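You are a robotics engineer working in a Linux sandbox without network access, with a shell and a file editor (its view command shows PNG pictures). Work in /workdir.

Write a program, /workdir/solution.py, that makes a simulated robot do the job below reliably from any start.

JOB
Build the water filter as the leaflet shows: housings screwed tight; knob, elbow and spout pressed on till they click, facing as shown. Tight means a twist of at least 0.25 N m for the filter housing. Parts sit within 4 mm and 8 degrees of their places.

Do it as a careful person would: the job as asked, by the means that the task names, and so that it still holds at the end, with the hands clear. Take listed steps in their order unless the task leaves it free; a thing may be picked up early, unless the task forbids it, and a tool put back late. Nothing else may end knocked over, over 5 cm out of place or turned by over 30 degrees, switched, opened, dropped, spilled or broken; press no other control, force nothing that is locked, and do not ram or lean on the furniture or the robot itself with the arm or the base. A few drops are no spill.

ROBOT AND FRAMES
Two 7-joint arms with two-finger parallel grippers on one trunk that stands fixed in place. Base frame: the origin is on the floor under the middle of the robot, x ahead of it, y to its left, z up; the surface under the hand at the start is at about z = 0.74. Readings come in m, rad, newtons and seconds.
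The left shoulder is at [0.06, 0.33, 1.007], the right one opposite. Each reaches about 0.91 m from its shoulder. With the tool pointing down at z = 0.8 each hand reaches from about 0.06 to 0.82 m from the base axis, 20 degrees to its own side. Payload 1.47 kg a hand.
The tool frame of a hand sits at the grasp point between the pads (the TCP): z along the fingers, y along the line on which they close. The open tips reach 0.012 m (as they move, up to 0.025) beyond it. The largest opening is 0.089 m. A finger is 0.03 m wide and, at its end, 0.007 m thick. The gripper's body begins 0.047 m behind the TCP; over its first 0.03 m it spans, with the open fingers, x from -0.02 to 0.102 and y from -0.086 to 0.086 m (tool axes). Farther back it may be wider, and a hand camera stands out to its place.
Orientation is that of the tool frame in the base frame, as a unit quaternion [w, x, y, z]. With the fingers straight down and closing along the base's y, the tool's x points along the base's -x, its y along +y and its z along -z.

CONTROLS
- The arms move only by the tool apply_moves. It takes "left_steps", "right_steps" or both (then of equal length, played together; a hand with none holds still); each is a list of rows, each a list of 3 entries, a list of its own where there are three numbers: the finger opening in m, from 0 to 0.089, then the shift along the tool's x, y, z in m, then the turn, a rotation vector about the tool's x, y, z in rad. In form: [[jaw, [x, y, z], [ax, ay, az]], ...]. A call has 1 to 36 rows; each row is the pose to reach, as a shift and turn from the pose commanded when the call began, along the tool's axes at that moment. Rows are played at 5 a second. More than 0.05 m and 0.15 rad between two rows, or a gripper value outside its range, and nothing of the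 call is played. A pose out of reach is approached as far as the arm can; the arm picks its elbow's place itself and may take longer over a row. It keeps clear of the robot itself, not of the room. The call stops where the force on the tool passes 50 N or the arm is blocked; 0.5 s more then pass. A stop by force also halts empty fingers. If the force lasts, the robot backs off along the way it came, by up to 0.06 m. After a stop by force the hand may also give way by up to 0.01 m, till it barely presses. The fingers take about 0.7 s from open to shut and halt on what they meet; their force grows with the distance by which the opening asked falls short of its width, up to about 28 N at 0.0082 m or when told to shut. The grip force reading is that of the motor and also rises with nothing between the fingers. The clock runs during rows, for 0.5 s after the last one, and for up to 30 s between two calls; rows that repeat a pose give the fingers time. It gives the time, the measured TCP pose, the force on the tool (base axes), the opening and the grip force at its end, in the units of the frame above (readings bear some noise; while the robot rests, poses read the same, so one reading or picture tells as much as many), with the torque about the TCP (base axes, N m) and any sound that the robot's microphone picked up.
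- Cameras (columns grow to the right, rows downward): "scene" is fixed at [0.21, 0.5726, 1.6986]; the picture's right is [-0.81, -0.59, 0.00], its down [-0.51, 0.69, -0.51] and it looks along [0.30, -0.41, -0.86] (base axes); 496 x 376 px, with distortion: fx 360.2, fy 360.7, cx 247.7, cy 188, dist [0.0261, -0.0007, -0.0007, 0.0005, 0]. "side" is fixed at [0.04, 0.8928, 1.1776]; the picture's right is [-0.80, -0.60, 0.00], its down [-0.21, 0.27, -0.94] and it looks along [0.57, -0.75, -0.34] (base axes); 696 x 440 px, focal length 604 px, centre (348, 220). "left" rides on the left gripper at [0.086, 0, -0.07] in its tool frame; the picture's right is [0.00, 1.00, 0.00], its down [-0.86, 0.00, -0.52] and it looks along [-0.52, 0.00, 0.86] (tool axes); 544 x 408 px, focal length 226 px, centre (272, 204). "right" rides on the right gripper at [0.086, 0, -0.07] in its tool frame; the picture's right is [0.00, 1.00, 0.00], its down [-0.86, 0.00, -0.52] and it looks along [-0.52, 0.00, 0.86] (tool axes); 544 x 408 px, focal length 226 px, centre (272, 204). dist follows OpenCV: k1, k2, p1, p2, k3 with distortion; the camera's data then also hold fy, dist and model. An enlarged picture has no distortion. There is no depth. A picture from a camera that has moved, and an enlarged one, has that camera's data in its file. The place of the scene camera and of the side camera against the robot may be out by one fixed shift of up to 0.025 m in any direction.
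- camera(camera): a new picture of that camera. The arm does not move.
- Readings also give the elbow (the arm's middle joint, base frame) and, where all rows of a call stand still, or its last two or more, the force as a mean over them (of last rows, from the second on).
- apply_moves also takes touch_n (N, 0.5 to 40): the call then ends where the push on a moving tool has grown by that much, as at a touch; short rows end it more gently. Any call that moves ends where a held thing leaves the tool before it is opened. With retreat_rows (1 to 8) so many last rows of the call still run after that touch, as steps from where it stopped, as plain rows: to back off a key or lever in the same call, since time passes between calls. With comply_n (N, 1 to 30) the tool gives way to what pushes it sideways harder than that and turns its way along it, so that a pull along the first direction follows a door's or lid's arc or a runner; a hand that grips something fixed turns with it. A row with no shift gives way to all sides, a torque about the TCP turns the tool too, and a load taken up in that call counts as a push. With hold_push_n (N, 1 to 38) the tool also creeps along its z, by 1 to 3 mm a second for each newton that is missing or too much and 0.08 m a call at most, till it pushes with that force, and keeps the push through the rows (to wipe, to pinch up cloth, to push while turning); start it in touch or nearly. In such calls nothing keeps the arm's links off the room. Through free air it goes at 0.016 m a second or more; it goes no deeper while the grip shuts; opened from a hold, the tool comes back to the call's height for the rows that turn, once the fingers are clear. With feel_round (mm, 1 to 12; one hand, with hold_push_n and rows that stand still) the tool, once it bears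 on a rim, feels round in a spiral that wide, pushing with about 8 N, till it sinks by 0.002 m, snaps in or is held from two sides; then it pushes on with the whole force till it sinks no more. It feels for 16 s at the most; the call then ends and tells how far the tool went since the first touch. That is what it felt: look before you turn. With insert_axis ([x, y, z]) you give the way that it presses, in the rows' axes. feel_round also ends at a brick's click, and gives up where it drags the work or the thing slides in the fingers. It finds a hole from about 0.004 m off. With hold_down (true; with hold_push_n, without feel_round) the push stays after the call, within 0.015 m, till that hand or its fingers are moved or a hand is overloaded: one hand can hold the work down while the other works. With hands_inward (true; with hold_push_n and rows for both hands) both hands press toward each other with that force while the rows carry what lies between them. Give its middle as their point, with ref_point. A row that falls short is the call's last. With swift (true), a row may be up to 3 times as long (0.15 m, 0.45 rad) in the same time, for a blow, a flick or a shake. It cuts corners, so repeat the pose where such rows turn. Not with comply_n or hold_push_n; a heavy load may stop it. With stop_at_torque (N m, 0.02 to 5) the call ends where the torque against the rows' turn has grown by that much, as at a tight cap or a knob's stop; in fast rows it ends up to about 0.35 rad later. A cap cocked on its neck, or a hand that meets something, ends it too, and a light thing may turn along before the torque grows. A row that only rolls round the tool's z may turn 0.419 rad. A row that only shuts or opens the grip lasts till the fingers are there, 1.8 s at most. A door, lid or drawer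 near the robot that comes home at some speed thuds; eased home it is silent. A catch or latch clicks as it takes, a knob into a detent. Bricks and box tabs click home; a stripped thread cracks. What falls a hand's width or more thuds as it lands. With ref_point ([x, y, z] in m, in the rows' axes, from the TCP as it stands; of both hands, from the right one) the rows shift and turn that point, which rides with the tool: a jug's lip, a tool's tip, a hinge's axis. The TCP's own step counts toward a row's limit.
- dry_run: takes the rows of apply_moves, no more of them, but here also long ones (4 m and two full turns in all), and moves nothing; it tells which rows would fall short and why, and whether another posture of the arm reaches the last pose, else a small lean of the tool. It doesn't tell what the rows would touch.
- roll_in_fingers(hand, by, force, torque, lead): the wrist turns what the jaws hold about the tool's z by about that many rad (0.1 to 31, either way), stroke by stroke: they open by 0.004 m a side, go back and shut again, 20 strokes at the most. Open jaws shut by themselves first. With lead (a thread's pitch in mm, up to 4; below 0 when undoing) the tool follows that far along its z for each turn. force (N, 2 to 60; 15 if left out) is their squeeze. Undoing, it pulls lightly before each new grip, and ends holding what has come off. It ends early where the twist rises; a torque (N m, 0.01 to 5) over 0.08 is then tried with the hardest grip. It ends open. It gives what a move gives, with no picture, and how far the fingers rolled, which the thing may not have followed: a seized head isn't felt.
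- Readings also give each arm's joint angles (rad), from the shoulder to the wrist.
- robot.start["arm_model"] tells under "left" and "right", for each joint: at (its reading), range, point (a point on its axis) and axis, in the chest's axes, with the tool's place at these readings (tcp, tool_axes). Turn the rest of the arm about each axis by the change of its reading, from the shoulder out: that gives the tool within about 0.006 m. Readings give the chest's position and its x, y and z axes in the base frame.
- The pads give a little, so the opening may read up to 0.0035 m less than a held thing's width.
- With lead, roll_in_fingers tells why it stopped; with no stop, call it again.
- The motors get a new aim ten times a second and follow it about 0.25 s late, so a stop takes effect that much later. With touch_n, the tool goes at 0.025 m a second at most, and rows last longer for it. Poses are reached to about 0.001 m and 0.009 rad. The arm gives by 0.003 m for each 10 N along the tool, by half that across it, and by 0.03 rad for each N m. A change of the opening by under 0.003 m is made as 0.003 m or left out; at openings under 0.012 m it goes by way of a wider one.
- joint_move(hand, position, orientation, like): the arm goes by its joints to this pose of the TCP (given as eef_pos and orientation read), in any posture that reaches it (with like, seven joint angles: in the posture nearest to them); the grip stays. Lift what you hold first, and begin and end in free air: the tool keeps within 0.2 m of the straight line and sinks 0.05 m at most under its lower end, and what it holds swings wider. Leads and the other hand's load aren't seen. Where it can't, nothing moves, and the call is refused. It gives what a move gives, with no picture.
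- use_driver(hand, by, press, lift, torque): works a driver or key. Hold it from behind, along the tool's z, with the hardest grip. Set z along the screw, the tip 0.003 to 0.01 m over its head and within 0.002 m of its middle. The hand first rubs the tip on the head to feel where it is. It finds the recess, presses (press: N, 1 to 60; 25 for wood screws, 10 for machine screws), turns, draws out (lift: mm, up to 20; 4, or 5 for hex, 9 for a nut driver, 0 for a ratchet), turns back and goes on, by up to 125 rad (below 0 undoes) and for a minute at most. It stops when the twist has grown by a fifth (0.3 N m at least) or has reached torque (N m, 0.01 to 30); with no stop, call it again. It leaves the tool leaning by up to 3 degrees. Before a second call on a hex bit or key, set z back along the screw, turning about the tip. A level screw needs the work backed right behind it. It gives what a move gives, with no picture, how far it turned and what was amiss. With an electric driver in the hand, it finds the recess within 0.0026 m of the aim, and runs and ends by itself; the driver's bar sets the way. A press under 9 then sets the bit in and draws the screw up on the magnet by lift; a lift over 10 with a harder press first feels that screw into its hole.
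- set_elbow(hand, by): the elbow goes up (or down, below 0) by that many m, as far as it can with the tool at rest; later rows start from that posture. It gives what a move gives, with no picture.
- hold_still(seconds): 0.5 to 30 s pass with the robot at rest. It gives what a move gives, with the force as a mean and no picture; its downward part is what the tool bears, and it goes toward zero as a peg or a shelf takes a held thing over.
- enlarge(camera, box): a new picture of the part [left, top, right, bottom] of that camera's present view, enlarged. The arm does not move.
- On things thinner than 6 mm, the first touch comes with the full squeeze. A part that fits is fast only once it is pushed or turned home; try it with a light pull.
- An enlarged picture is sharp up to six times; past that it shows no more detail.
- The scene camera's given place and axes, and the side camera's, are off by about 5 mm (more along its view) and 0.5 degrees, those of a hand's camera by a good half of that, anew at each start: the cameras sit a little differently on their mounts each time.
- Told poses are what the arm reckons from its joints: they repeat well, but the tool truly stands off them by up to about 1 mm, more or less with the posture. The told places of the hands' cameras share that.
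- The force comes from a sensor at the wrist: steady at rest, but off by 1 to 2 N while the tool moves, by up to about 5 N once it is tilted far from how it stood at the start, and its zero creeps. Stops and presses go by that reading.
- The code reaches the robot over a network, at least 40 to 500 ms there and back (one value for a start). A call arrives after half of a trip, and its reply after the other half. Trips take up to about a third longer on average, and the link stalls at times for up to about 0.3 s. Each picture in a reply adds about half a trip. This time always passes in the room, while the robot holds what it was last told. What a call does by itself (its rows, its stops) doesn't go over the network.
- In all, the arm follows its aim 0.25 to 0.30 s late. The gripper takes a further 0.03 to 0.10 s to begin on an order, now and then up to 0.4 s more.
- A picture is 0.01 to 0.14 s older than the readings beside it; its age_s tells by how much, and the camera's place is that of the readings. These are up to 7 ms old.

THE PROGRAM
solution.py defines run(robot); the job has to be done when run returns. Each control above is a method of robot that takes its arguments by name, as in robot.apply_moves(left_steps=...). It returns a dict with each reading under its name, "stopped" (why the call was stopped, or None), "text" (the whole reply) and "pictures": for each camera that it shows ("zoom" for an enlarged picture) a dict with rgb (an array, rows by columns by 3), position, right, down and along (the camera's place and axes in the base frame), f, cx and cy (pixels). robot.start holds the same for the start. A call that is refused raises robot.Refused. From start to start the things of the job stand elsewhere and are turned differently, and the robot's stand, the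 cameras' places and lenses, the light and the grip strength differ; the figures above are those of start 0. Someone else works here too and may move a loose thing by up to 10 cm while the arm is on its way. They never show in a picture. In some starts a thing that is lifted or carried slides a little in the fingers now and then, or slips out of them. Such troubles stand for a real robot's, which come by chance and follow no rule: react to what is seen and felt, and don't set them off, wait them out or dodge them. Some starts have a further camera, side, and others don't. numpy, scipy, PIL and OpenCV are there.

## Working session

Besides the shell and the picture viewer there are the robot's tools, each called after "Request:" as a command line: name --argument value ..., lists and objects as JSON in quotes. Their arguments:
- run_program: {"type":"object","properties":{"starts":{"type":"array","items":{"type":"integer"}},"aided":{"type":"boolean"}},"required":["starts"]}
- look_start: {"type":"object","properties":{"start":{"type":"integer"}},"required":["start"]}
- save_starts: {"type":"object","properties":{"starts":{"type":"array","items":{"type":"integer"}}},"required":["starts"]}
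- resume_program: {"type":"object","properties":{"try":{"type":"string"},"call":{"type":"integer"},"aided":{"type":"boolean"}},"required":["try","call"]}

Start 0 reads:
time: 0.0
left_eef_pos: [0.3978, 0.2356, 1.0527]
left_orientation: [0.0, 0.001, 1.0, 0.0]
left_wrist_force: [0.0, 0.0, 0.0]
left_wrist_torque: [0.0, 0.0, 0.0]
left_grip_width: 0.0888
left_gripper_force: 0.0
left_joint angles: [0.632, -0.461, -0.286, 2.215, -0.129, 1.372, -2.745]
left_elbow: [0.0001, 0.3921, 1.292]
right_eef_pos: [0.4155, -0.204, 1.057]
right_orientation: [0.0, 0.0, 1.0, 0.0]
right_wrist_force: [0.0, 0.0, 0.0]
right_wrist_torque: [0.0, 0.0, 0.0]
right_grip_width: 0.0888
right_gripper_force: 0.1
right_joint angles: [1.4, -0.565, -0.815, 2.11, -0.403, 1.45, -2.421]
right_elbow: [0.0759, -0.4611, 1.2739]
chest position: [0.0001, -0.0002, 1.007]
chest axes: [[1.0, -0.0002, 0.0], [0.0002, 1.0, 0.0], [0.0, 0.0, 1.0]]
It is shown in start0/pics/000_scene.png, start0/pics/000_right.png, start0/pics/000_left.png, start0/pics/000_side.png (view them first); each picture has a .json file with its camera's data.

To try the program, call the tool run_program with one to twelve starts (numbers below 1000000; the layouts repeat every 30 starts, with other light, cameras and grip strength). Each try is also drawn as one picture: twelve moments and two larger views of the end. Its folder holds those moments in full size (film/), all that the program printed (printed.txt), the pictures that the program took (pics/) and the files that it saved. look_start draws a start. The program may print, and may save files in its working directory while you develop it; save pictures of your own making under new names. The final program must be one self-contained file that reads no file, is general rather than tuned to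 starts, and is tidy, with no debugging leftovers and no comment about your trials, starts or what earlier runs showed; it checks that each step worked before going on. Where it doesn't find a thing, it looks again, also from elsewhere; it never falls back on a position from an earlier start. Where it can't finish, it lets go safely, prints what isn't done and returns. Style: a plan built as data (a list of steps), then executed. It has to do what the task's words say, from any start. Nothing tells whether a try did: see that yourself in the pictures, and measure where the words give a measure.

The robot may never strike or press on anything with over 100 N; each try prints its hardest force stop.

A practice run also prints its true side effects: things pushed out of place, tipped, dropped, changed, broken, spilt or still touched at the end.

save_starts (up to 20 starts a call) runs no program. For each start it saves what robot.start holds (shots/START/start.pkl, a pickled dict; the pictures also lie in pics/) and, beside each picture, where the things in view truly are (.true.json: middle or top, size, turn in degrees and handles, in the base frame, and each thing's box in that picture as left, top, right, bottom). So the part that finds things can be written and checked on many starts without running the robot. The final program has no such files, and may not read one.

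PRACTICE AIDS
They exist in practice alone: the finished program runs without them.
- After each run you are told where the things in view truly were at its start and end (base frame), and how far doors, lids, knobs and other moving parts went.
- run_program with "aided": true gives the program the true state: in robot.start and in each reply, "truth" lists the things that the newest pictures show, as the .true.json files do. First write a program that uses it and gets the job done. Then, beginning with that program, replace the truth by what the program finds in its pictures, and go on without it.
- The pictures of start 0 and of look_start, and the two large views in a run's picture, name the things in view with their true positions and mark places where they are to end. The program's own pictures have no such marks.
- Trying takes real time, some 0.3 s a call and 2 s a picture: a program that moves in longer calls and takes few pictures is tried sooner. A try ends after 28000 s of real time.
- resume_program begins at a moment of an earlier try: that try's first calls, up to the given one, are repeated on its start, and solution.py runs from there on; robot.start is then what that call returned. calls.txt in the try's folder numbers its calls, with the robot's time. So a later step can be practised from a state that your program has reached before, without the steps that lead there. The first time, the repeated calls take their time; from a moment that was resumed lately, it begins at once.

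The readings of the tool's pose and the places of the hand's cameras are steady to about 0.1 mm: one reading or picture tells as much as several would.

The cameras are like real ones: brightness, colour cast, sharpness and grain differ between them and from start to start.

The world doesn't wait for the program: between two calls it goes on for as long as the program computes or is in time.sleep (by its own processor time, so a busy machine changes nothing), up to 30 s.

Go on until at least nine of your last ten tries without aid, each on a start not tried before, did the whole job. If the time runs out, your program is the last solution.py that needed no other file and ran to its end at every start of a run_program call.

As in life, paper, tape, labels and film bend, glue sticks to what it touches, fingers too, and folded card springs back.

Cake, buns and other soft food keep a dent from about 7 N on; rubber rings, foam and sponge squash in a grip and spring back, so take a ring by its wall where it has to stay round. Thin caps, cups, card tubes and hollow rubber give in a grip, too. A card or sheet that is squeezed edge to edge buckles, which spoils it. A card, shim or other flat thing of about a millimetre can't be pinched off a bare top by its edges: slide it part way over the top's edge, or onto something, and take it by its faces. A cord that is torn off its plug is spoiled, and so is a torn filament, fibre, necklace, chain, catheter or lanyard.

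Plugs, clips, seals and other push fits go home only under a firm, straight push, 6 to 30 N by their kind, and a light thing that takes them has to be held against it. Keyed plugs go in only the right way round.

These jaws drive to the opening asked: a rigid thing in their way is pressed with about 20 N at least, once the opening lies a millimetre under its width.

```bash
cd /workdir; ls -laR . | head -50; cat start0/pics/*.json; nproc; free -g; python3 --version; pip list 2>/dev/null
```

```text
.:
total 16
drwxr-xr-x  4 agent agent 4096 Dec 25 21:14 .
drwxr-xr-x 22 root  root  4096 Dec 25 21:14 ..
drwxr-xr-x  2 agent agent 4096 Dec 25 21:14 pics
drwxr-xr-x  3 agent agent 4096 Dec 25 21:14 start0

./pics:
total 8
drwxr-xr-x 2 agent agent 4096 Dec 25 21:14 .
drwxr-xr-x 4 agent agent 4096 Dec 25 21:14 ..

./start0:
total 12
drwxr-xr-x 3 agent agent 4096 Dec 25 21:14 .
drwxr-xr-x 4 agent agent 4096 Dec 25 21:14 ..
drwxr-xr-x 2 agent agent 4096 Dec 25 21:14 pics

./start0/pics:
total 1424
drwxr-xr-x 2 agent agent   4096 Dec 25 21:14 .
drwxr-xr-x 3 agent agent   4096 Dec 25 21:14 ..
-rw-r--r-- 1 agent agent    196 Jan  1  1970 000_left.json
-rw-r--r-- 1 agent agent 333612 Jan  1  1970 000_left.png
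-rw-r--r-- 1 agent agent    197 Jan  1  1970 000_right.json
-rw-r--r-- 1 agent agent 363874 Jan  1  1970 000_right.png
-rw-r--r-- 1 agent agent    276 Jan  1  1970 000_scene.json
-rw-r--r-- 1 agent agent 272608 Jan  1  1970 000_scene.png
-rw-r--r-- 1 agent agent    195 Jan  1  1970 000_side.json
-rw-r--r-- 1 agent agent 457952 Jan  1  1970 000_side.png
{"position": [0.3116, 0.2353, 1.1227], "right": [0.003, 1.0, -0.0004], "down": [0.8551, -0.0023, 0.5185], "along": [0.5185, -0.0019, -0.8551], "f": 226.4, "cx": 272.0, "cy": 204.0, "age_s": 0.022}{"position": [0.3294, -0.2042, 1.1264], "right": [0.0014, 1.0, -0.0001], "down": [0.8551, -0.0012, 0.5185], "along": [0.5185, -0.0008, -0.8551], "f": 226.4, "cx": 272.0, "cy": 204.0, "age_s": 0.02}{"position": [0.21, 0.5726, 1.6986], "right": [-0.8083, -0.5888, 0.0], "down": [-0.5058, 0.6944, -0.5118], "along": [0.3013, -0.4137, -0.8591], "f": 360.2, "cx": 247.7, "cy": 188.0, "fy": 360.7, "dist": [0.0261, -0.0007, -0.0007, 0.0005, 0], "model": "radial", "age_s": 0.039}{"position": [0.04, 0.8928, 1.1776], "right": [-0.7962, -0.605, 0.0], "down": [-0.2086, 0.2745, -0.9387], "along": [0.5679, -0.7474, -0.3447], "f": 604.4, "cx": 348.0, "cy": 220.0, "age_s": 0.03}2
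               total        used        free      shared  buff/cache   available
Mem:               3           0           3           0           0           3
Swap:              0           0           0
Python 3.13.15
```

View /workdir/start0/pics/000_scene.png

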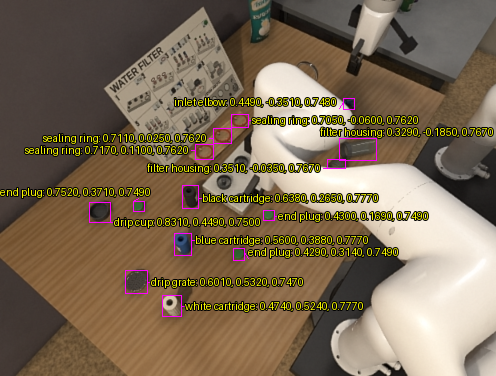

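View /workdir/start0/pics/000_right.png

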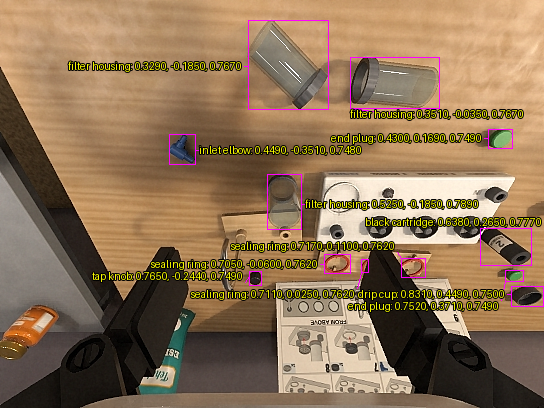

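View /workdir/start0/pics/000_left.png

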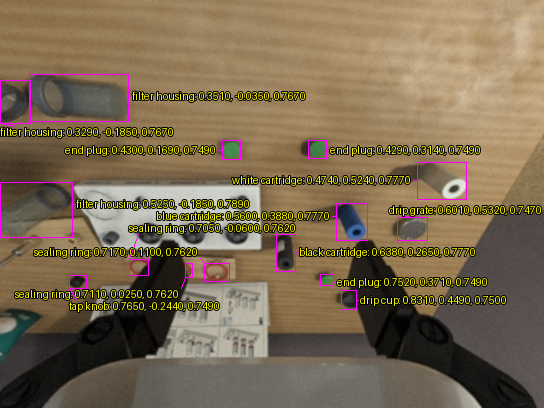

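View /workdir/start0/pics/000_side.png

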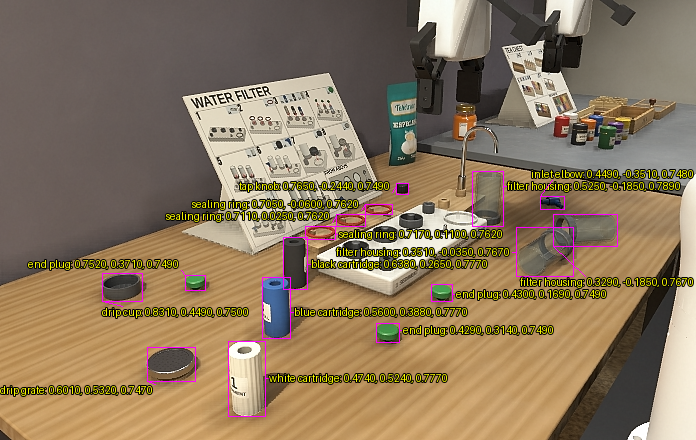

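```bash
cd /workdir; cat > solution.py <<'EOF'
import numpy as np, pickle
from PIL import Image
def run(robot):
    s = robot.start
    for k,v in s.items():
        if k!='pictures': print(k, ':', v)
    def z(cam, box, name):
        r = robot.enlarge(camera=cam, box=box)
        p = r['pictures']['zoom']
        print(name, p['rgb'].shape, {k:v for k,v in p.items() if k!='rgb'})
        Image.fromarray(p['rgb']).save(name+'.png')
    z('side',[175,65,385,260],'leaf_all')
    z('side',[180,75,290,175],'leaf_a')
    z('side',[260,70,370,170],'leaf_b')
    z('side',[200,140,310,250],'leaf_c')
    z('side',[270,120,380,230],'leaf_d')
    z('side',[300,120,520,310],'base')
    z('scene',[95,0,255,170],'leaf_scene')
EOF
```

```text
(no output)
```

Request:
run_program --starts '[0]' --aided true

```text
start 0: the program ran to its end; ended at 3 s after 7 calls; force stops 0; side effects: none; picture: runs/001_start0/film.png
truly, at the start (base frame, m): sealing ring middle [0.717, 0.11, 0.762], turned -94.0 degrees; white cartridge middle [0.474, 0.524, 0.777], turned 176.0 degrees; end plug middle [0.429, 0.314, 0.749], turned 124.0 degrees; sealing ring middle [0.711, 0.025, 0.762], turned -94.0 degrees; black cartridge middle [0.638, 0.265, 0.777], turned -27.0 degrees; end plug middle [0.43, 0.169, 0.749], turned 24.0 degrees; sealing ring middle [0.705, -0.06, 0.762], turned -94.0 degrees; blue cartridge middle [0.56, 0.388, 0.777], turned 143.0 degrees; end plug middle [0.752, 0.371, 0.749], turned -52.0 degrees; drip cup middle [0.831, 0.449, 0.75], turned 58.0 degrees; drip grate middle [0.601, 0.532, 0.747], turned 105.0 degrees; filter housing middle [0.525, -0.185, 0.789], turned -90.0 degrees; filter housing middle [0.351, -0.035, 0.767], turned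 85.0 degrees; filter housing middle [0.329, -0.185, 0.767], turned -130.0 degrees; tap knob middle [0.765, -0.244, 0.749], turned 132.0 degrees; inlet elbow middle [0.449, -0.351, 0.748], turned -37.0 degrees
truly, at the end (base frame, m): sealing ring middle [0.717, 0.11, 0.762], turned -94.0 degrees; white cartridge middle [0.474, 0.524, 0.777], turned 176.0 degrees; end plug middle [0.429, 0.314, 0.749], turned 124.0 degrees; sealing ring middle [0.711, 0.025, 0.762], turned -94.0 degrees; black cartridge middle [0.638, 0.265, 0.777], turned -27.0 degrees; end plug middle [0.43, 0.169, 0.749], turned 24.0 degrees; sealing ring middle [0.705, -0.06, 0.762], turned -94.0 degrees; blue cartridge middle [0.56, 0.388, 0.777], turned 143.0 degrees; end plug middle [0.752, 0.371, 0.749], turned -52.0 degrees; drip cup middle [0.831, 0.449, 0.75], turned 58.0 degrees; drip grate middle [0.601, 0.532, 0.747], turned 105.0 degrees; filter housing middle [0.525, -0.185, 0.789], turned -90.0 degrees; filter housing middle [0.351, -0.035, 0.767], turned 85.0 degrees; filter housing middle [0.329, -0.185, 0.767], turned -130.0 degrees; tap knob middle [0.765, -0.244, 0.749], turned 132.0 degrees; inlet elbow middle [0.449, -0.351, 0.748], turned -37.0 degrees
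'range': [[-3.05433, 3.05433], [-2.02458, 2.05949], [-3.05433, 3.05433], [-0.05236, 3.15905], [-3.05433, 3.05433], [-1.65806, 3.10669], [-3.05433, 3.05433]], 'point': [[0.06, -0.33, 0.0], [0.06, -0.33, 0.0], [0.0333, -0.4845, 0.2475], [0.0761, -0.461, 0.2668], [0.3582, -0.254, 0.2968], [0.3582, -0.254, 0.2968], [0.4153, -0.2038, 0.1998]], 'axis': [[0.0, 0.0, 1.0], [-0.9854, 0.1701, 0.0], [-0.091, -0.5274, 0.8447], [-0.5717, 0.7223, 0.3893], [0.7463, 0.6549, -0.119], [-0.6596, 0.7517, -0.0002], [0.0005, 0.0001, -1.0]], 'slides': [False, False, False, False, False, False, False], 'tcp': [0.4154, -0.2038, 0.05], 'tool_axes': [[-1.0, 0.0004, -0.0005], [0.0004, 1.0, 0.0001], [0.0005, 0.0001, -1.0]]}}
leaf_all (440, 696, 3) {'position': array([0.04  , 0.8928, 1.1776]), 'right': array([-0.7962, -0.605 ,  0.    ]), 'down': array([-0.2086,  0.2745, -0.9387]), 'along': array([ 0.5679, -0.7474, -0.3447]), 'f': 1363.9, 'cx': 501.4, 'cy': 349.7, 'age_s': 0.026}
leaf_a (440, 696, 3) {'position': array([0.04  , 0.8928, 1.1776]), 'right': array([-0.7962, -0.605 ,  0.    ]), 'down': array([-0.2086,  0.2745, -0.9387]), 'along': array([ 0.5679, -0.7474, -0.3447]), 'f': 2659.6, 'cx': 845.2, 'cy': 638.0, 'age_s': 0.035}
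leaf_b (440, 696, 3) {'position': array([0.04  , 0.8928, 1.1776]), 'right': array([-0.7962, -0.605 ,  0.    ]), 'down': array([-0.2086,  0.2745, -0.9387]), 'along': array([ 0.5679, -0.7474, -0.3447]), 'f': 2659.6, 'cx': 493.2, 'cy': 660.0, 'age_s': 0.024}
leaf_c (440, 696, 3) {'position': array([0.04  , 0.8928, 1.1776]), 'right': array([-0.7962, -0.605 ,  0.    ]), 'down': array([-0.2086,  0.2745, -0.9387]), 'along': array([ 0.5679, -0.7474, -0.3447]), 'f': 2417.8, 'cx': 720.0, 'cy': 320.0, 'age_s': 0.047}
leaf_d (440, 696, 3) {'position': array([0.04  , 0.8928, 1.1776]), 'right': array([-0.7962, -0.605 ,  0.    ]), 'down': array([-0.2086,  0.2745, -0.9387]), 'along': array([ 0.5679, -0.7474, -0.3447]), 'f': 2417.8, 'cx': 440.0, 'cy': 400.0, 'age_s': 0.022}
base (440, 696, 3) {'position': array([0.04  , 0.8928, 1.1776]), 'right': array([-0.7962, -0.605 ,  0.    ]), 'down': array([-0.2086,  0.2745, -0.9387]), 'along': array([ 0.5679, -0.7474, -0.3447]), 'f': 1399.8, 'cx': 204.4, 'cy': 231.6, 'age_s': 0.044}
leaf_scene (375, 496, 3) {'position': array([0.21  , 0.5726, 1.6986]), 'right': array([-0.8083, -0.5888,  0.    ]), 'down': array([-0.5058,  0.6944, -0.5118]), 'along': array([ 0.3013, -0.4137, -0.8591]), 'f': 802.6, 'cx': 409.2, 'cy': 414.8, 'age_s': 0.028}
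```

Request:
save_starts --starts '[0,1,2,3,4,5,6,7,8,9]'

```text
shots/0: start.pkl, pics/000_scene.true.json, pics/000_right.true.json, pics/000_left.true.json, pics/000_side.true.json
shots/1: start.pkl, pics/000_scene.true.json, pics/000_right.true.json, pics/000_left.true.json, pics/000_side.true.json
shots/2: start.pkl, pics/000_scene.true.json, pics/000_right.true.json, pics/000_left.true.json, pics/000_side.true.json
shots/3: start.pkl, pics/000_scene.true.json, pics/000_right.true.json, pics/000_left.true.json, pics/000_side.true.json
shots/4: start.pkl, pics/000_scene.true.json, pics/000_right.true.json, pics/000_left.true.json, pics/000_side.true.json
shots/5: start.pkl, pics/000_scene.true.json, pics/000_right.true.json, pics/000_left.true.json, pics/000_side.true.json
shots/6: start.pkl, pics/000_scene.true.json, pics/000_right.true.json, pics/000_left.true.json, pics/000_side.true.json
shots/7: start.pkl, pics/000_scene.true.json, pics/000_right.true.json, pics/000_left.true.json, pics/000_side.true.json
shots/8: start.pkl, pics/000_scene.true.json, pics/000_right.true.json, pics/000_left.true.json, pics/000_side.true.json
shots/9: start.pkl, pics/000_scene.true.json, pics/000_right.true.json, pics/000_left.true.json, pics/000_side.true.json
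```

```bash
cd /workdir; ls -R runs/001_start0; cat runs/001_start0/printed.txt | cut -c1-3500; cat shots/0/pics/000_side.true.json; ls shots/*/pics | head -40
```

```text
runs/001_start0:
base.png
calls.txt
film
film.png
leaf_a.png
leaf_all.png
leaf_b.png
leaf_c.png
leaf_d.png
leaf_scene.png
pics
printed.txt
solution.py

runs/001_start0/film:
00_0s.png
01_0s.png
02_0s.png
03_0s.png
04_0s.png
05_0s.png
06_3s.png
07_3s.png
08_3s.png
09_3s.png
10_3s.png
11_3s.png

runs/001_start0/pics:
000_left.json
000_left.png
000_right.json
000_right.png
000_scene.json
000_scene.png
000_side.json
000_side.png
001_zoom.json
001_zoom.png
002_zoom.json
002_zoom.png
003_zoom.json
003_zoom.png
004_zoom.json
004_zoom.png
005_zoom.json
005_zoom.png
006_zoom.json
006_zoom.png
007_zoom.json
007_zoom.png
stopped : None
text : time: 0.0
left_eef_pos: [0.3978, 0.2356, 1.0527]
left_orientation: [0.0, 0.001, 1.0, 0.0]
left_wrist_force: [0.0, 0.0, 0.0]
left_wrist_torque: [0.0, 0.0, 0.0]
left_grip_width: 0.0888
left_gripper_force: 0.0
left_joint angles: [0.632, -0.461, -0.286, 2.215, -0.129, 1.372, -2.745]
left_elbow: [0.0001, 0.3921, 1.292]
right_eef_pos: [0.4155, -0.204, 1.057]
right_orientation: [0.0, 0.0, 1.0, 0.0]
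right_wrist_force: [0.0, 0.0, 0.0]
right_wrist_torque: [0.0, 0.0, 0.0]
right_grip_width: 0.0888
right_gripper_force: 0.1
right_joint angles: [1.4, -0.565, -0.815, 2.11, -0.403, 1.45, -2.421]
right_elbow: [0.0759, -0.4611, 1.2739]
chest position: [0.0001, -0.0002, 1.007]
chest axes: [[1.0, -0.0002, 0.0], [0.0002, 1.0, 0.0], [0.0, 0.0, 1.0]]
time : 0.0
left_eef_pos : [0.3978, 0.2356, 1.0527]
left_orientation : [0.0, 0.001, 1.0, 0.0]
left_wrist_force : [0.0, 0.0, 0.0]
left_wrist_torque : [0.0, 0.0, 0.0]
left_grip_width : 0.0888
left_gripper_force : 0.0
left_joint angles : [0.632, -0.461, -0.286, 2.215, -0.129, 1.372, -2.745]
left_elbow : [0.0001, 0.3921, 1.292]
right_eef_pos : [0.4155, -0.204, 1.057]
right_orientation : [0.0, 0.0, 1.0, 0.0]
right_wrist_force : [0.0, 0.0, 0.0]
right_wrist_torque : [0.0, 0.0, 0.0]
right_grip_width : 0.0888
right_gripper_force : 0.1
right_joint angles : [1.4, -0.565, -0.815, 2.11, -0.403, 1.45, -2.421]
right_elbow : [0.0759, -0.4611, 1.2739]
chest position : [0.0001, -0.0002, 1.007]
chest axes : [[1.0, -0.0002, 0.0], [0.0002, 1.0, 0.0], [0.0, 0.0, 1.0]]
truth : [{'name': 'sealing ring', 'centre': [0.717, 0.11, 0.762], 'size': [0.056, 0.056, 0.004], 'yaw': -94.0, 'tilt': 0, 'foot_top_z': [0.76, 0.764]}, {'name': 'white cartridge', 'centre': [0.474, 0.524, 0.777], 'size': [0.035, 0.035, 0.074], 'yaw': 176.0, 'tilt': 0, 'foot_top_z': [0.74, 0.814]}, {'name': 'end plug', 'centre': [0.429, 0.314, 0.749], 'size': [0.03, 0.03, 0.018], 'yaw': 124.0, 'tilt': 0, 'foot_top_z': [0.74, 0.758]}, {'name': 'sealing ring', 'centre': [0.711, 0.025, 0.762], 'size': [0.056, 0.056, 0.004], 'yaw': -94.0, 'tilt': 0, 'foot_top_z': [0.76, 0.764]}, {'name': 'black cartridge', 'centre': [0.638, 0.265, 0.777], 'size': [0.035, 0.035, 0.074], 'yaw': -27.0, 'tilt': 0, 'foot_top_z':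 [0.74, 0.814]}, {'name': 'end plug', 'centre': [0.43, 0.169, 0.749], 'size': [0.03, 0.03, 0.018], 'yaw': 24.0, 'tilt': 0, 'foot_top_z': [0.74, 0.758]}, {'name': 'sealing ring', 'centre': [0.705, -0.06, 0.762], 'size': [0.056, 0.056, 0.004], 'yaw': -94.0, 'tilt': 0, 'foot_top_z': [0.76, 0.764]}, {'name': 'blue cartridge', 'centre': [0.56, 0.388, 0.777], 'size': [0.035, 0.035, 0.074], 'yaw': 143.0, 'tilt': 0, 'foot_top_z': [0.74, 0.814]}, {'name': 'end plug', 'centre': [0.752, 0.371, 0.749], 'size': [0.03, 0.03, 0.018], 'yaw': -52.0, 'tilt': 0, 'foot_top_z': [0.74, 0.758]}, {'name': 'drip cup', 'centre': [0.831, 0.449, 0.75], 'size': [0.056, 0.056, 0.02], 'yaw': 58.0, 'tilt': 0, 'foot_top_z': [0.74, 0.76]}, {'name': 'drip grate', 'centre': [0.601, 0.532, 0.747], 'size': [0.056, 0.056, 0.015], 'yaw': 105.0, 'tilt': 0, 'foot_top_z': [0.74, 0.755]}, {'name': 'filter housing', 'centre': [0.525, -0.185, 0.789], 'size': [0.057, 0.057, 0.098], 'yaw': -90.0, 'tilt': 0, 'foot_top_z': [0.74, 0.838]}, {'name': 'filter housing', 'centre': [0.351, -0.035, 0.767], 'size': [0.057, 0.057, 0.098], 'yaw': 85.0, 'tilt': 92, 'foot_top_z': [0.737, 0.797]}, {'name': 'filter housing', 'centre': [0.329, -0.185, 0.767], 'size': [0.057, 0.057, 0.098], 'yaw': -130.0, 'tilt': 92, 'foot_top_z': [0.737, 0.797]}, {'name': 'tap knob', 'centre': [0.765, -0.244, 0.749], 'size': [0.028, 0.028, 0.019], 'yaw': 132.0, 'tilt': 0, 'foot_top_z': [0.74, 0.759]}, {'name': 'inlet elbow', 'centre': [0.449, -0.351, 0.748], 'size': [0.04, 0.019, 0.042], 'yaw': -37.0, 'tilt': 90, 'foot_top_z': [0.735, 0.76]}]
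arm_model : {'left': {'at': [0.63111, -0.45989, -0.28693, 2.215, -0.12846, 1.37096, -2.74558], 'range': [[-3.05433, 3.05433], [-2.02458, 2.05949], [-3.05433, 3.05433], [-0.05236, 3.15905], [-3.05433, 3.05433], [-1.65806, 3.10669], [-3.05433, 3.05433]], 'point': [[0.06, 0.33, 0.0], [0.06, 0.33, 0.0], [-0.045, 0.4067, 0.2625], [0.0002, 0.3921, 0.2849], [0.3275, 0.2652, 0.2926], [0.3275, 0.2652, 0.2926], [0.3977, 0.2357, 0.1956]], 'axis': [[0.0, 0.0, -1.0], [0.59, 0.8074, 0.0], [0.3584, -0.2619, -0.8961], [0.3611, 0.924, -0.1256], [-0.9036, 0.38, 0.1976], [0.3876, 0.9218, 0.0], [-0.0008, 0.0003, 1.0]], 'slides': [False, False, False, False, False, False, False], 'tcp': [0.3978, 0.2357, 0.0458], 'tool_axes': [[-1.0, 0.002, -0.0008], [0.002, 1.0, -0.0003], [0.0008, -0.0003, -1.0]]}, 'right': {'at': [1.39993, -0.56479, -0.81455, 2.11045, -0.40317, 1.45107, -2.42095], 'range': [[-3.05433, 3.05433], [-2.02458, 2.05949], [-3.05433, 3.05433], [-0.05236, 3.15905], [-3.05433, 3.05433], [-1.65806, 3.10669], [-3.05433, 3.05433]], 'point': [[0.06, -0.33, 0.0], [0.06, -0.33, 0.0], [0.0333, -0.4845, 0.2475], [0.0761, -0.461, 0.2668], [0.3582, -0.254, 0.2968], [0.3582, -0.254, 0.2968], [0.4153, -0.2038, 0.1998]], 'axis': [[0.0, 0.0, 1.0], [-0.9854, 0.1701, 0.0], [-0.091, -0.5274, 0.8447], [-0.5717, 0.7223, 0.3893], [0.7463, 0.6549, -0.119], [-0.6596, 0.7517, -0.0002], [0.0005, 0.0001, -1.0]], 'slides': [False, False, False, False, False, False, False], 'tcp': [0.4154, -0.2038, 0.05], 'tool_axes': [[-1.0, 0.0004, -0.0005], [0.0004, 1.0, 0.0001], [0.0005, 0.0001, -1.0]]}}
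leaf_all (440, 696, 3) {'position': array([0.04  , 0.8928, 1.1776]), 'right': array([-0.7962, -0.605 ,  0.    ]), 'down': array([-0.2086,  0.2745, -0.9387]), 'along': array([ 0.5679, -0.7474, -0.3447]), 'f': 1363.9, 'cx': 501.4, 'cy': 349.7, 'age_s': 0.026}
leaf_a (440, 696, 3) {'position': array([0.04  , 0.8928, 1.1776]), 'right': array([-0.7962, -0.605 ,  0.    ]), 'down': array([-0.2086,  0.2745, -0.9387]), 'along': array([ 0.5679, -0.7474, -0.3447]), 'f': 2659.6, 'cx': 845.2, 'cy': 638.0, 'age_s': 0.035}
leaf_b (440, 696, 3) {'position': array([0.04  , 0.8928, 1.1776]), 'right': array([-0.7962, -0.605 ,  0.    ]), 'down': array([-0.2086,  0.2745, -0.9387]), 'along': array([ 0.5679, -0.7474, -0.3447]), 'f': 2659.6, 'cx': 493.2, 'cy': 660.0, 'age_s': 0.024}
leaf_c (440, 696, 3) {'position': array([0.04  , 0.8928, 1.1776]), 'right': array([-0.7962, -0.605 ,  0.    ]), 'down': array([-0.2086,  0.2745, -0.9387]), 'along': array([ 0.5679, -0.7474, -0.3447]), 'f': 2417.8, 'cx': 720.0, 'cy': 320.0, 'age_s': 0.047}
leaf_d (440, 696, 3) {'position': array([0.04  , 0.8928, 1.1776]), 'right': array([-0.7962, -0.605 ,  0.    ]), 'down': array([-0.2086,  0.2745, -0.9387]), 'along': array([ 0.5679, -0.7474, -0.3447]), 'f': 2417.8, 'cx': 440.0, 'cy': 400.0, 'age_s': 0.022}
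base (440, 696, 3) {'position': array([0.04  , 0.8928, 1.1776]), 'right': array([-0.7962, -0.605 ,  0.    ]), 'down': array([-0.2086,  0.2745, -0.9387]), 'along': array([ 0.5679, -0.7474, -0.3447]), 'f': 1399.8, 'cx': 204.4, 'cy': 231.6, 'age_s': 0.044}
leaf_scene (375, 496, 3) {'position': array([0.21  , 0.5726, 1.6986]), 'right': array([-0.8083, -0.5888,  0.    ]), 'down': array([-0.5058,  0.6944, -0.5118]), 'along': array([ 0.3013, -0.4137, -0.8591]), 'f': 802.6, 'cx': 409.2, 'cy': 414.8, 'age_s': 0.028}
{"time_s": 0.0, "things": [{"name": "sealing ring", "centre": [0.717, 0.11, 0.762], "size": [0.056, 0.056, 0.004], "yaw": -94.0, "tilt": 0, "foot_top_z": [0.76, 0.764], "box": [305, 226, 335, 239]}, {"name": "white cartridge", "centre": [0.474, 0.524, 0.777], "size": [0.035, 0.035, 0.074], "yaw": 176.0, "tilt": 0, "foot_top_z": [0.74, 0.814], "box": [228, 341, 265, 416]}, {"name": "end plug", "centre": [0.429, 0.314, 0.749], "size": [0.03, 0.03, 0.018], "yaw": 124.0, "tilt": 0, "foot_top_z": [0.74, 0.758], "box": [376, 323, 399, 342]}, {"name": "sealing ring", "centre": [0.711, 0.025, 0.762], "size": [0.056, 0.056, 0.004], "yaw": -94.0, "tilt": 0, "foot_top_z": [0.76, 0.764], "box": [336, 214, 365, 226]}, {"name": "black cartridge", "centre": [0.638, 0.265, 0.777], "size": [0.035, 0.035, 0.074], "yaw": -27.0, "tilt": 0, "foot_top_z": [0.74, 0.814], "box": [283, 237, 307, 289]}, {"name": "end plug", "centre": [0.43, 0.169, 0.749], "size": [0.03, 0.03, 0.018], "yaw": 24.0, "tilt": 0, "foot_top_z": [0.74, 0.758], "box": [431, 284, 452, 301]}, {"name": "sealing ring", "centre": [0.705, -0.06, 0.762], "size": [0.056, 0.056, 0.004], "yaw": -94.0, "tilt": 0, "foot_top_z": [0.76, 0.764], "box": [365, 204, 392, 214]}, {"name": "blue cartridge", "centre": [0.56, 0.388, 0.777],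 "size": [0.035, 0.035, 0.074], "yaw": 143.0, "tilt": 0, "foot_top_z": [0.74, 0.814], "box": [262, 277, 290, 338]}, {"name": "end plug", "centre": [0.752, 0.371, 0.749], "size": [0.03, 0.03, 0.018], "yaw": -52.0, "tilt": 0, "foot_top_z": [0.74, 0.758], "box": [185, 275, 205, 290]}, {"name": "drip cup", "centre": [0.831, 0.449, 0.75], "size": [0.056, 0.056, 0.02], "yaw": 58.0, "tilt": 0, "foot_top_z": [0.74, 0.76], "box": [102, 273, 142, 301]}, {"name": "drip grate", "centre": [0.601, 0.532, 0.747], "size": [0.056, 0.056, 0.015], "yaw": 105.0, "tilt": 0, "foot_top_z": [0.74, 0.755], "box": [147, 347, 195, 381]}, {"name": "filter housing", "centre": [0.525, -0.185, 0.789], "size": [0.057, 0.057, 0.098], "yaw": -90.0, "tilt": 0, "foot_top_z": [0.74, 0.838], "box": [472, 171, 503, 226]}, {"name": "filter housing", "centre": [0.351, -0.035, 0.767], "size": [0.057, 0.057, 0.098], "yaw": 85.0, "tilt": 92, "foot_top_z": [0.737, 0.797], "box": [516, 227, 573, 276]}, {"name": "filter housing", "centre": [0.329, -0.185, 0.767], "size": [0.057, 0.057, 0.098], "yaw": -130.0, "tilt": 92, "foot_top_z": [0.737, 0.797], "box": [553, 214, 617, 246]}, {"name": "tap knob", "centre": [0.765, -0.244, 0.749], "size": [0.028, 0.028, 0.019], "yaw": 132.0, "tilt": 0, "foot_top_z": [0.74, 0.759], "box": [396, 183, 408, 194]}, {"name": "inlet elbow", "centre": [0.449, -0.351, 0.748], "size": [0.04, 0.019, 0.042], "yaw": -37.0, "tilt": 90, "foot_top_z": [0.735, 0.76], "box": [540, 196, 564, 209]}]}shots/0/pics:
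000_left.json
000_left.png
000_left.true.json
000_right.json
000_right.png
000_right.true.json
000_scene.json
000_scene.png
000_scene.true.json
000_side.json
000_side.png
000_side.true.json

shots/1/pics:
000_left.json
000_left.png
000_left.true.json
000_right.json
000_right.png
000_right.true.json
000_scene.json
000_scene.png
000_scene.true.json
000_side.json
000_side.png
000_side.true.json

shots/2/pics:
000_left.json
000_left.png
000_left.true.json
000_right.json
000_right.png
000_right.true.json
000_scene.json
000_scene.png
000_scene.true.json
000_side.json
000_side.png
```

View /workdir/runs/001_start0/leaf_all.png

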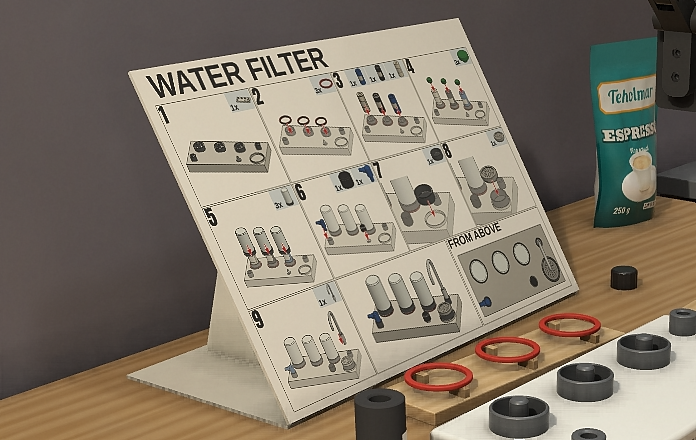

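View /workdir/runs/001_start0/base.png

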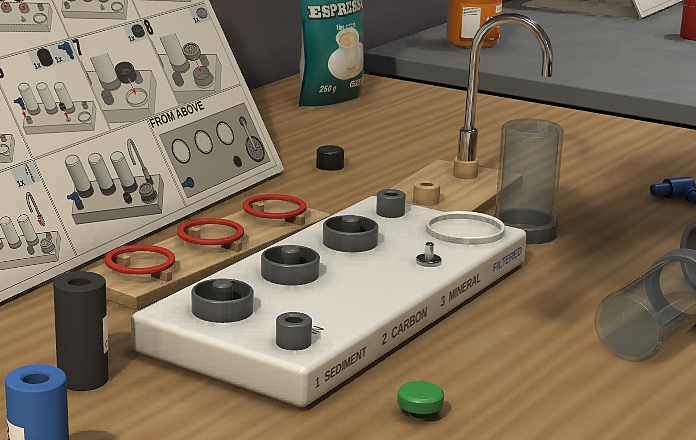

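View /workdir/runs/001_start0/film.png

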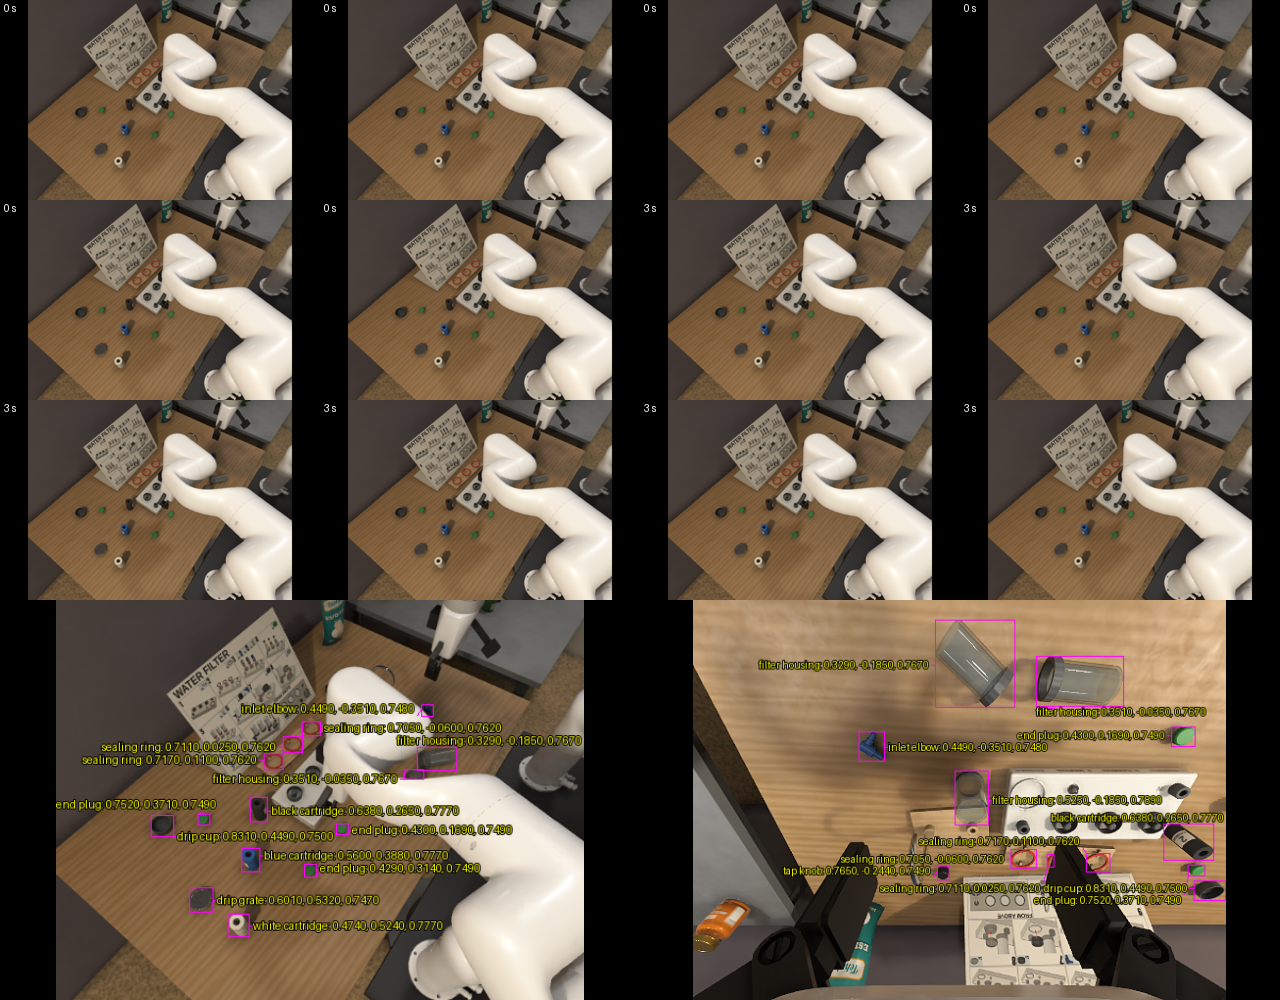

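```bash
cd /workdir; cat > /tmp/mont.py <<'EOF'
import sys
from PIL import Image, ImageDraw
def mont(files, out, cols=2, scale=1.0):
    ims=[Image.open(f).convert('RGB') for f in files]
    ims=[i.resize((int(i.width*scale),int(i.height*scale))) for i in ims]
    w=max(i.width for i in ims); h=max(i.height for i in ims)
    rows=(len(ims)+cols-1)//cols
    M=Image.new('RGB',(w*cols,h*rows))
    for k,i in enumerate(ims):
        M.paste(i,((k%cols)*w,(k//cols)*h))
        ImageDraw.Draw(M).text(((k%cols)*w+3,(k//cols)*h+3),'/'.join(files[k].split('/')[-3:]),fill=(255,255,0))
    M.save(out)
if __name__=='__main__':
    mont(sys.argv[4:], sys.argv[1], int(sys.argv[2]), float(sys.argv[3]))
EOF
mkdir -p tools; cp /tmp/mont.py tools/; ls shots/*/pics/000_side.png; python3 tools/mont.py /tmp/m1.png 3 1 shots/[1-9]/pics/000_scene.png; python3 tools/mont.py /tmp/m2.png 2 1 runs/001_start0/leaf_[abcd].png;  python3 tools/mont.py /tmp/m3.png 3 1 shots/[1-9]/pics/000_right.png
```

```text
shots/0/pics/000_side.png
shots/1/pics/000_side.png
shots/2/pics/000_side.png
shots/3/pics/000_side.png
shots/4/pics/000_side.png
shots/5/pics/000_side.png
shots/6/pics/000_side.png
shots/7/pics/000_side.png
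shots/8/pics/000_side.png
shots/9/pics/000_side.png
```

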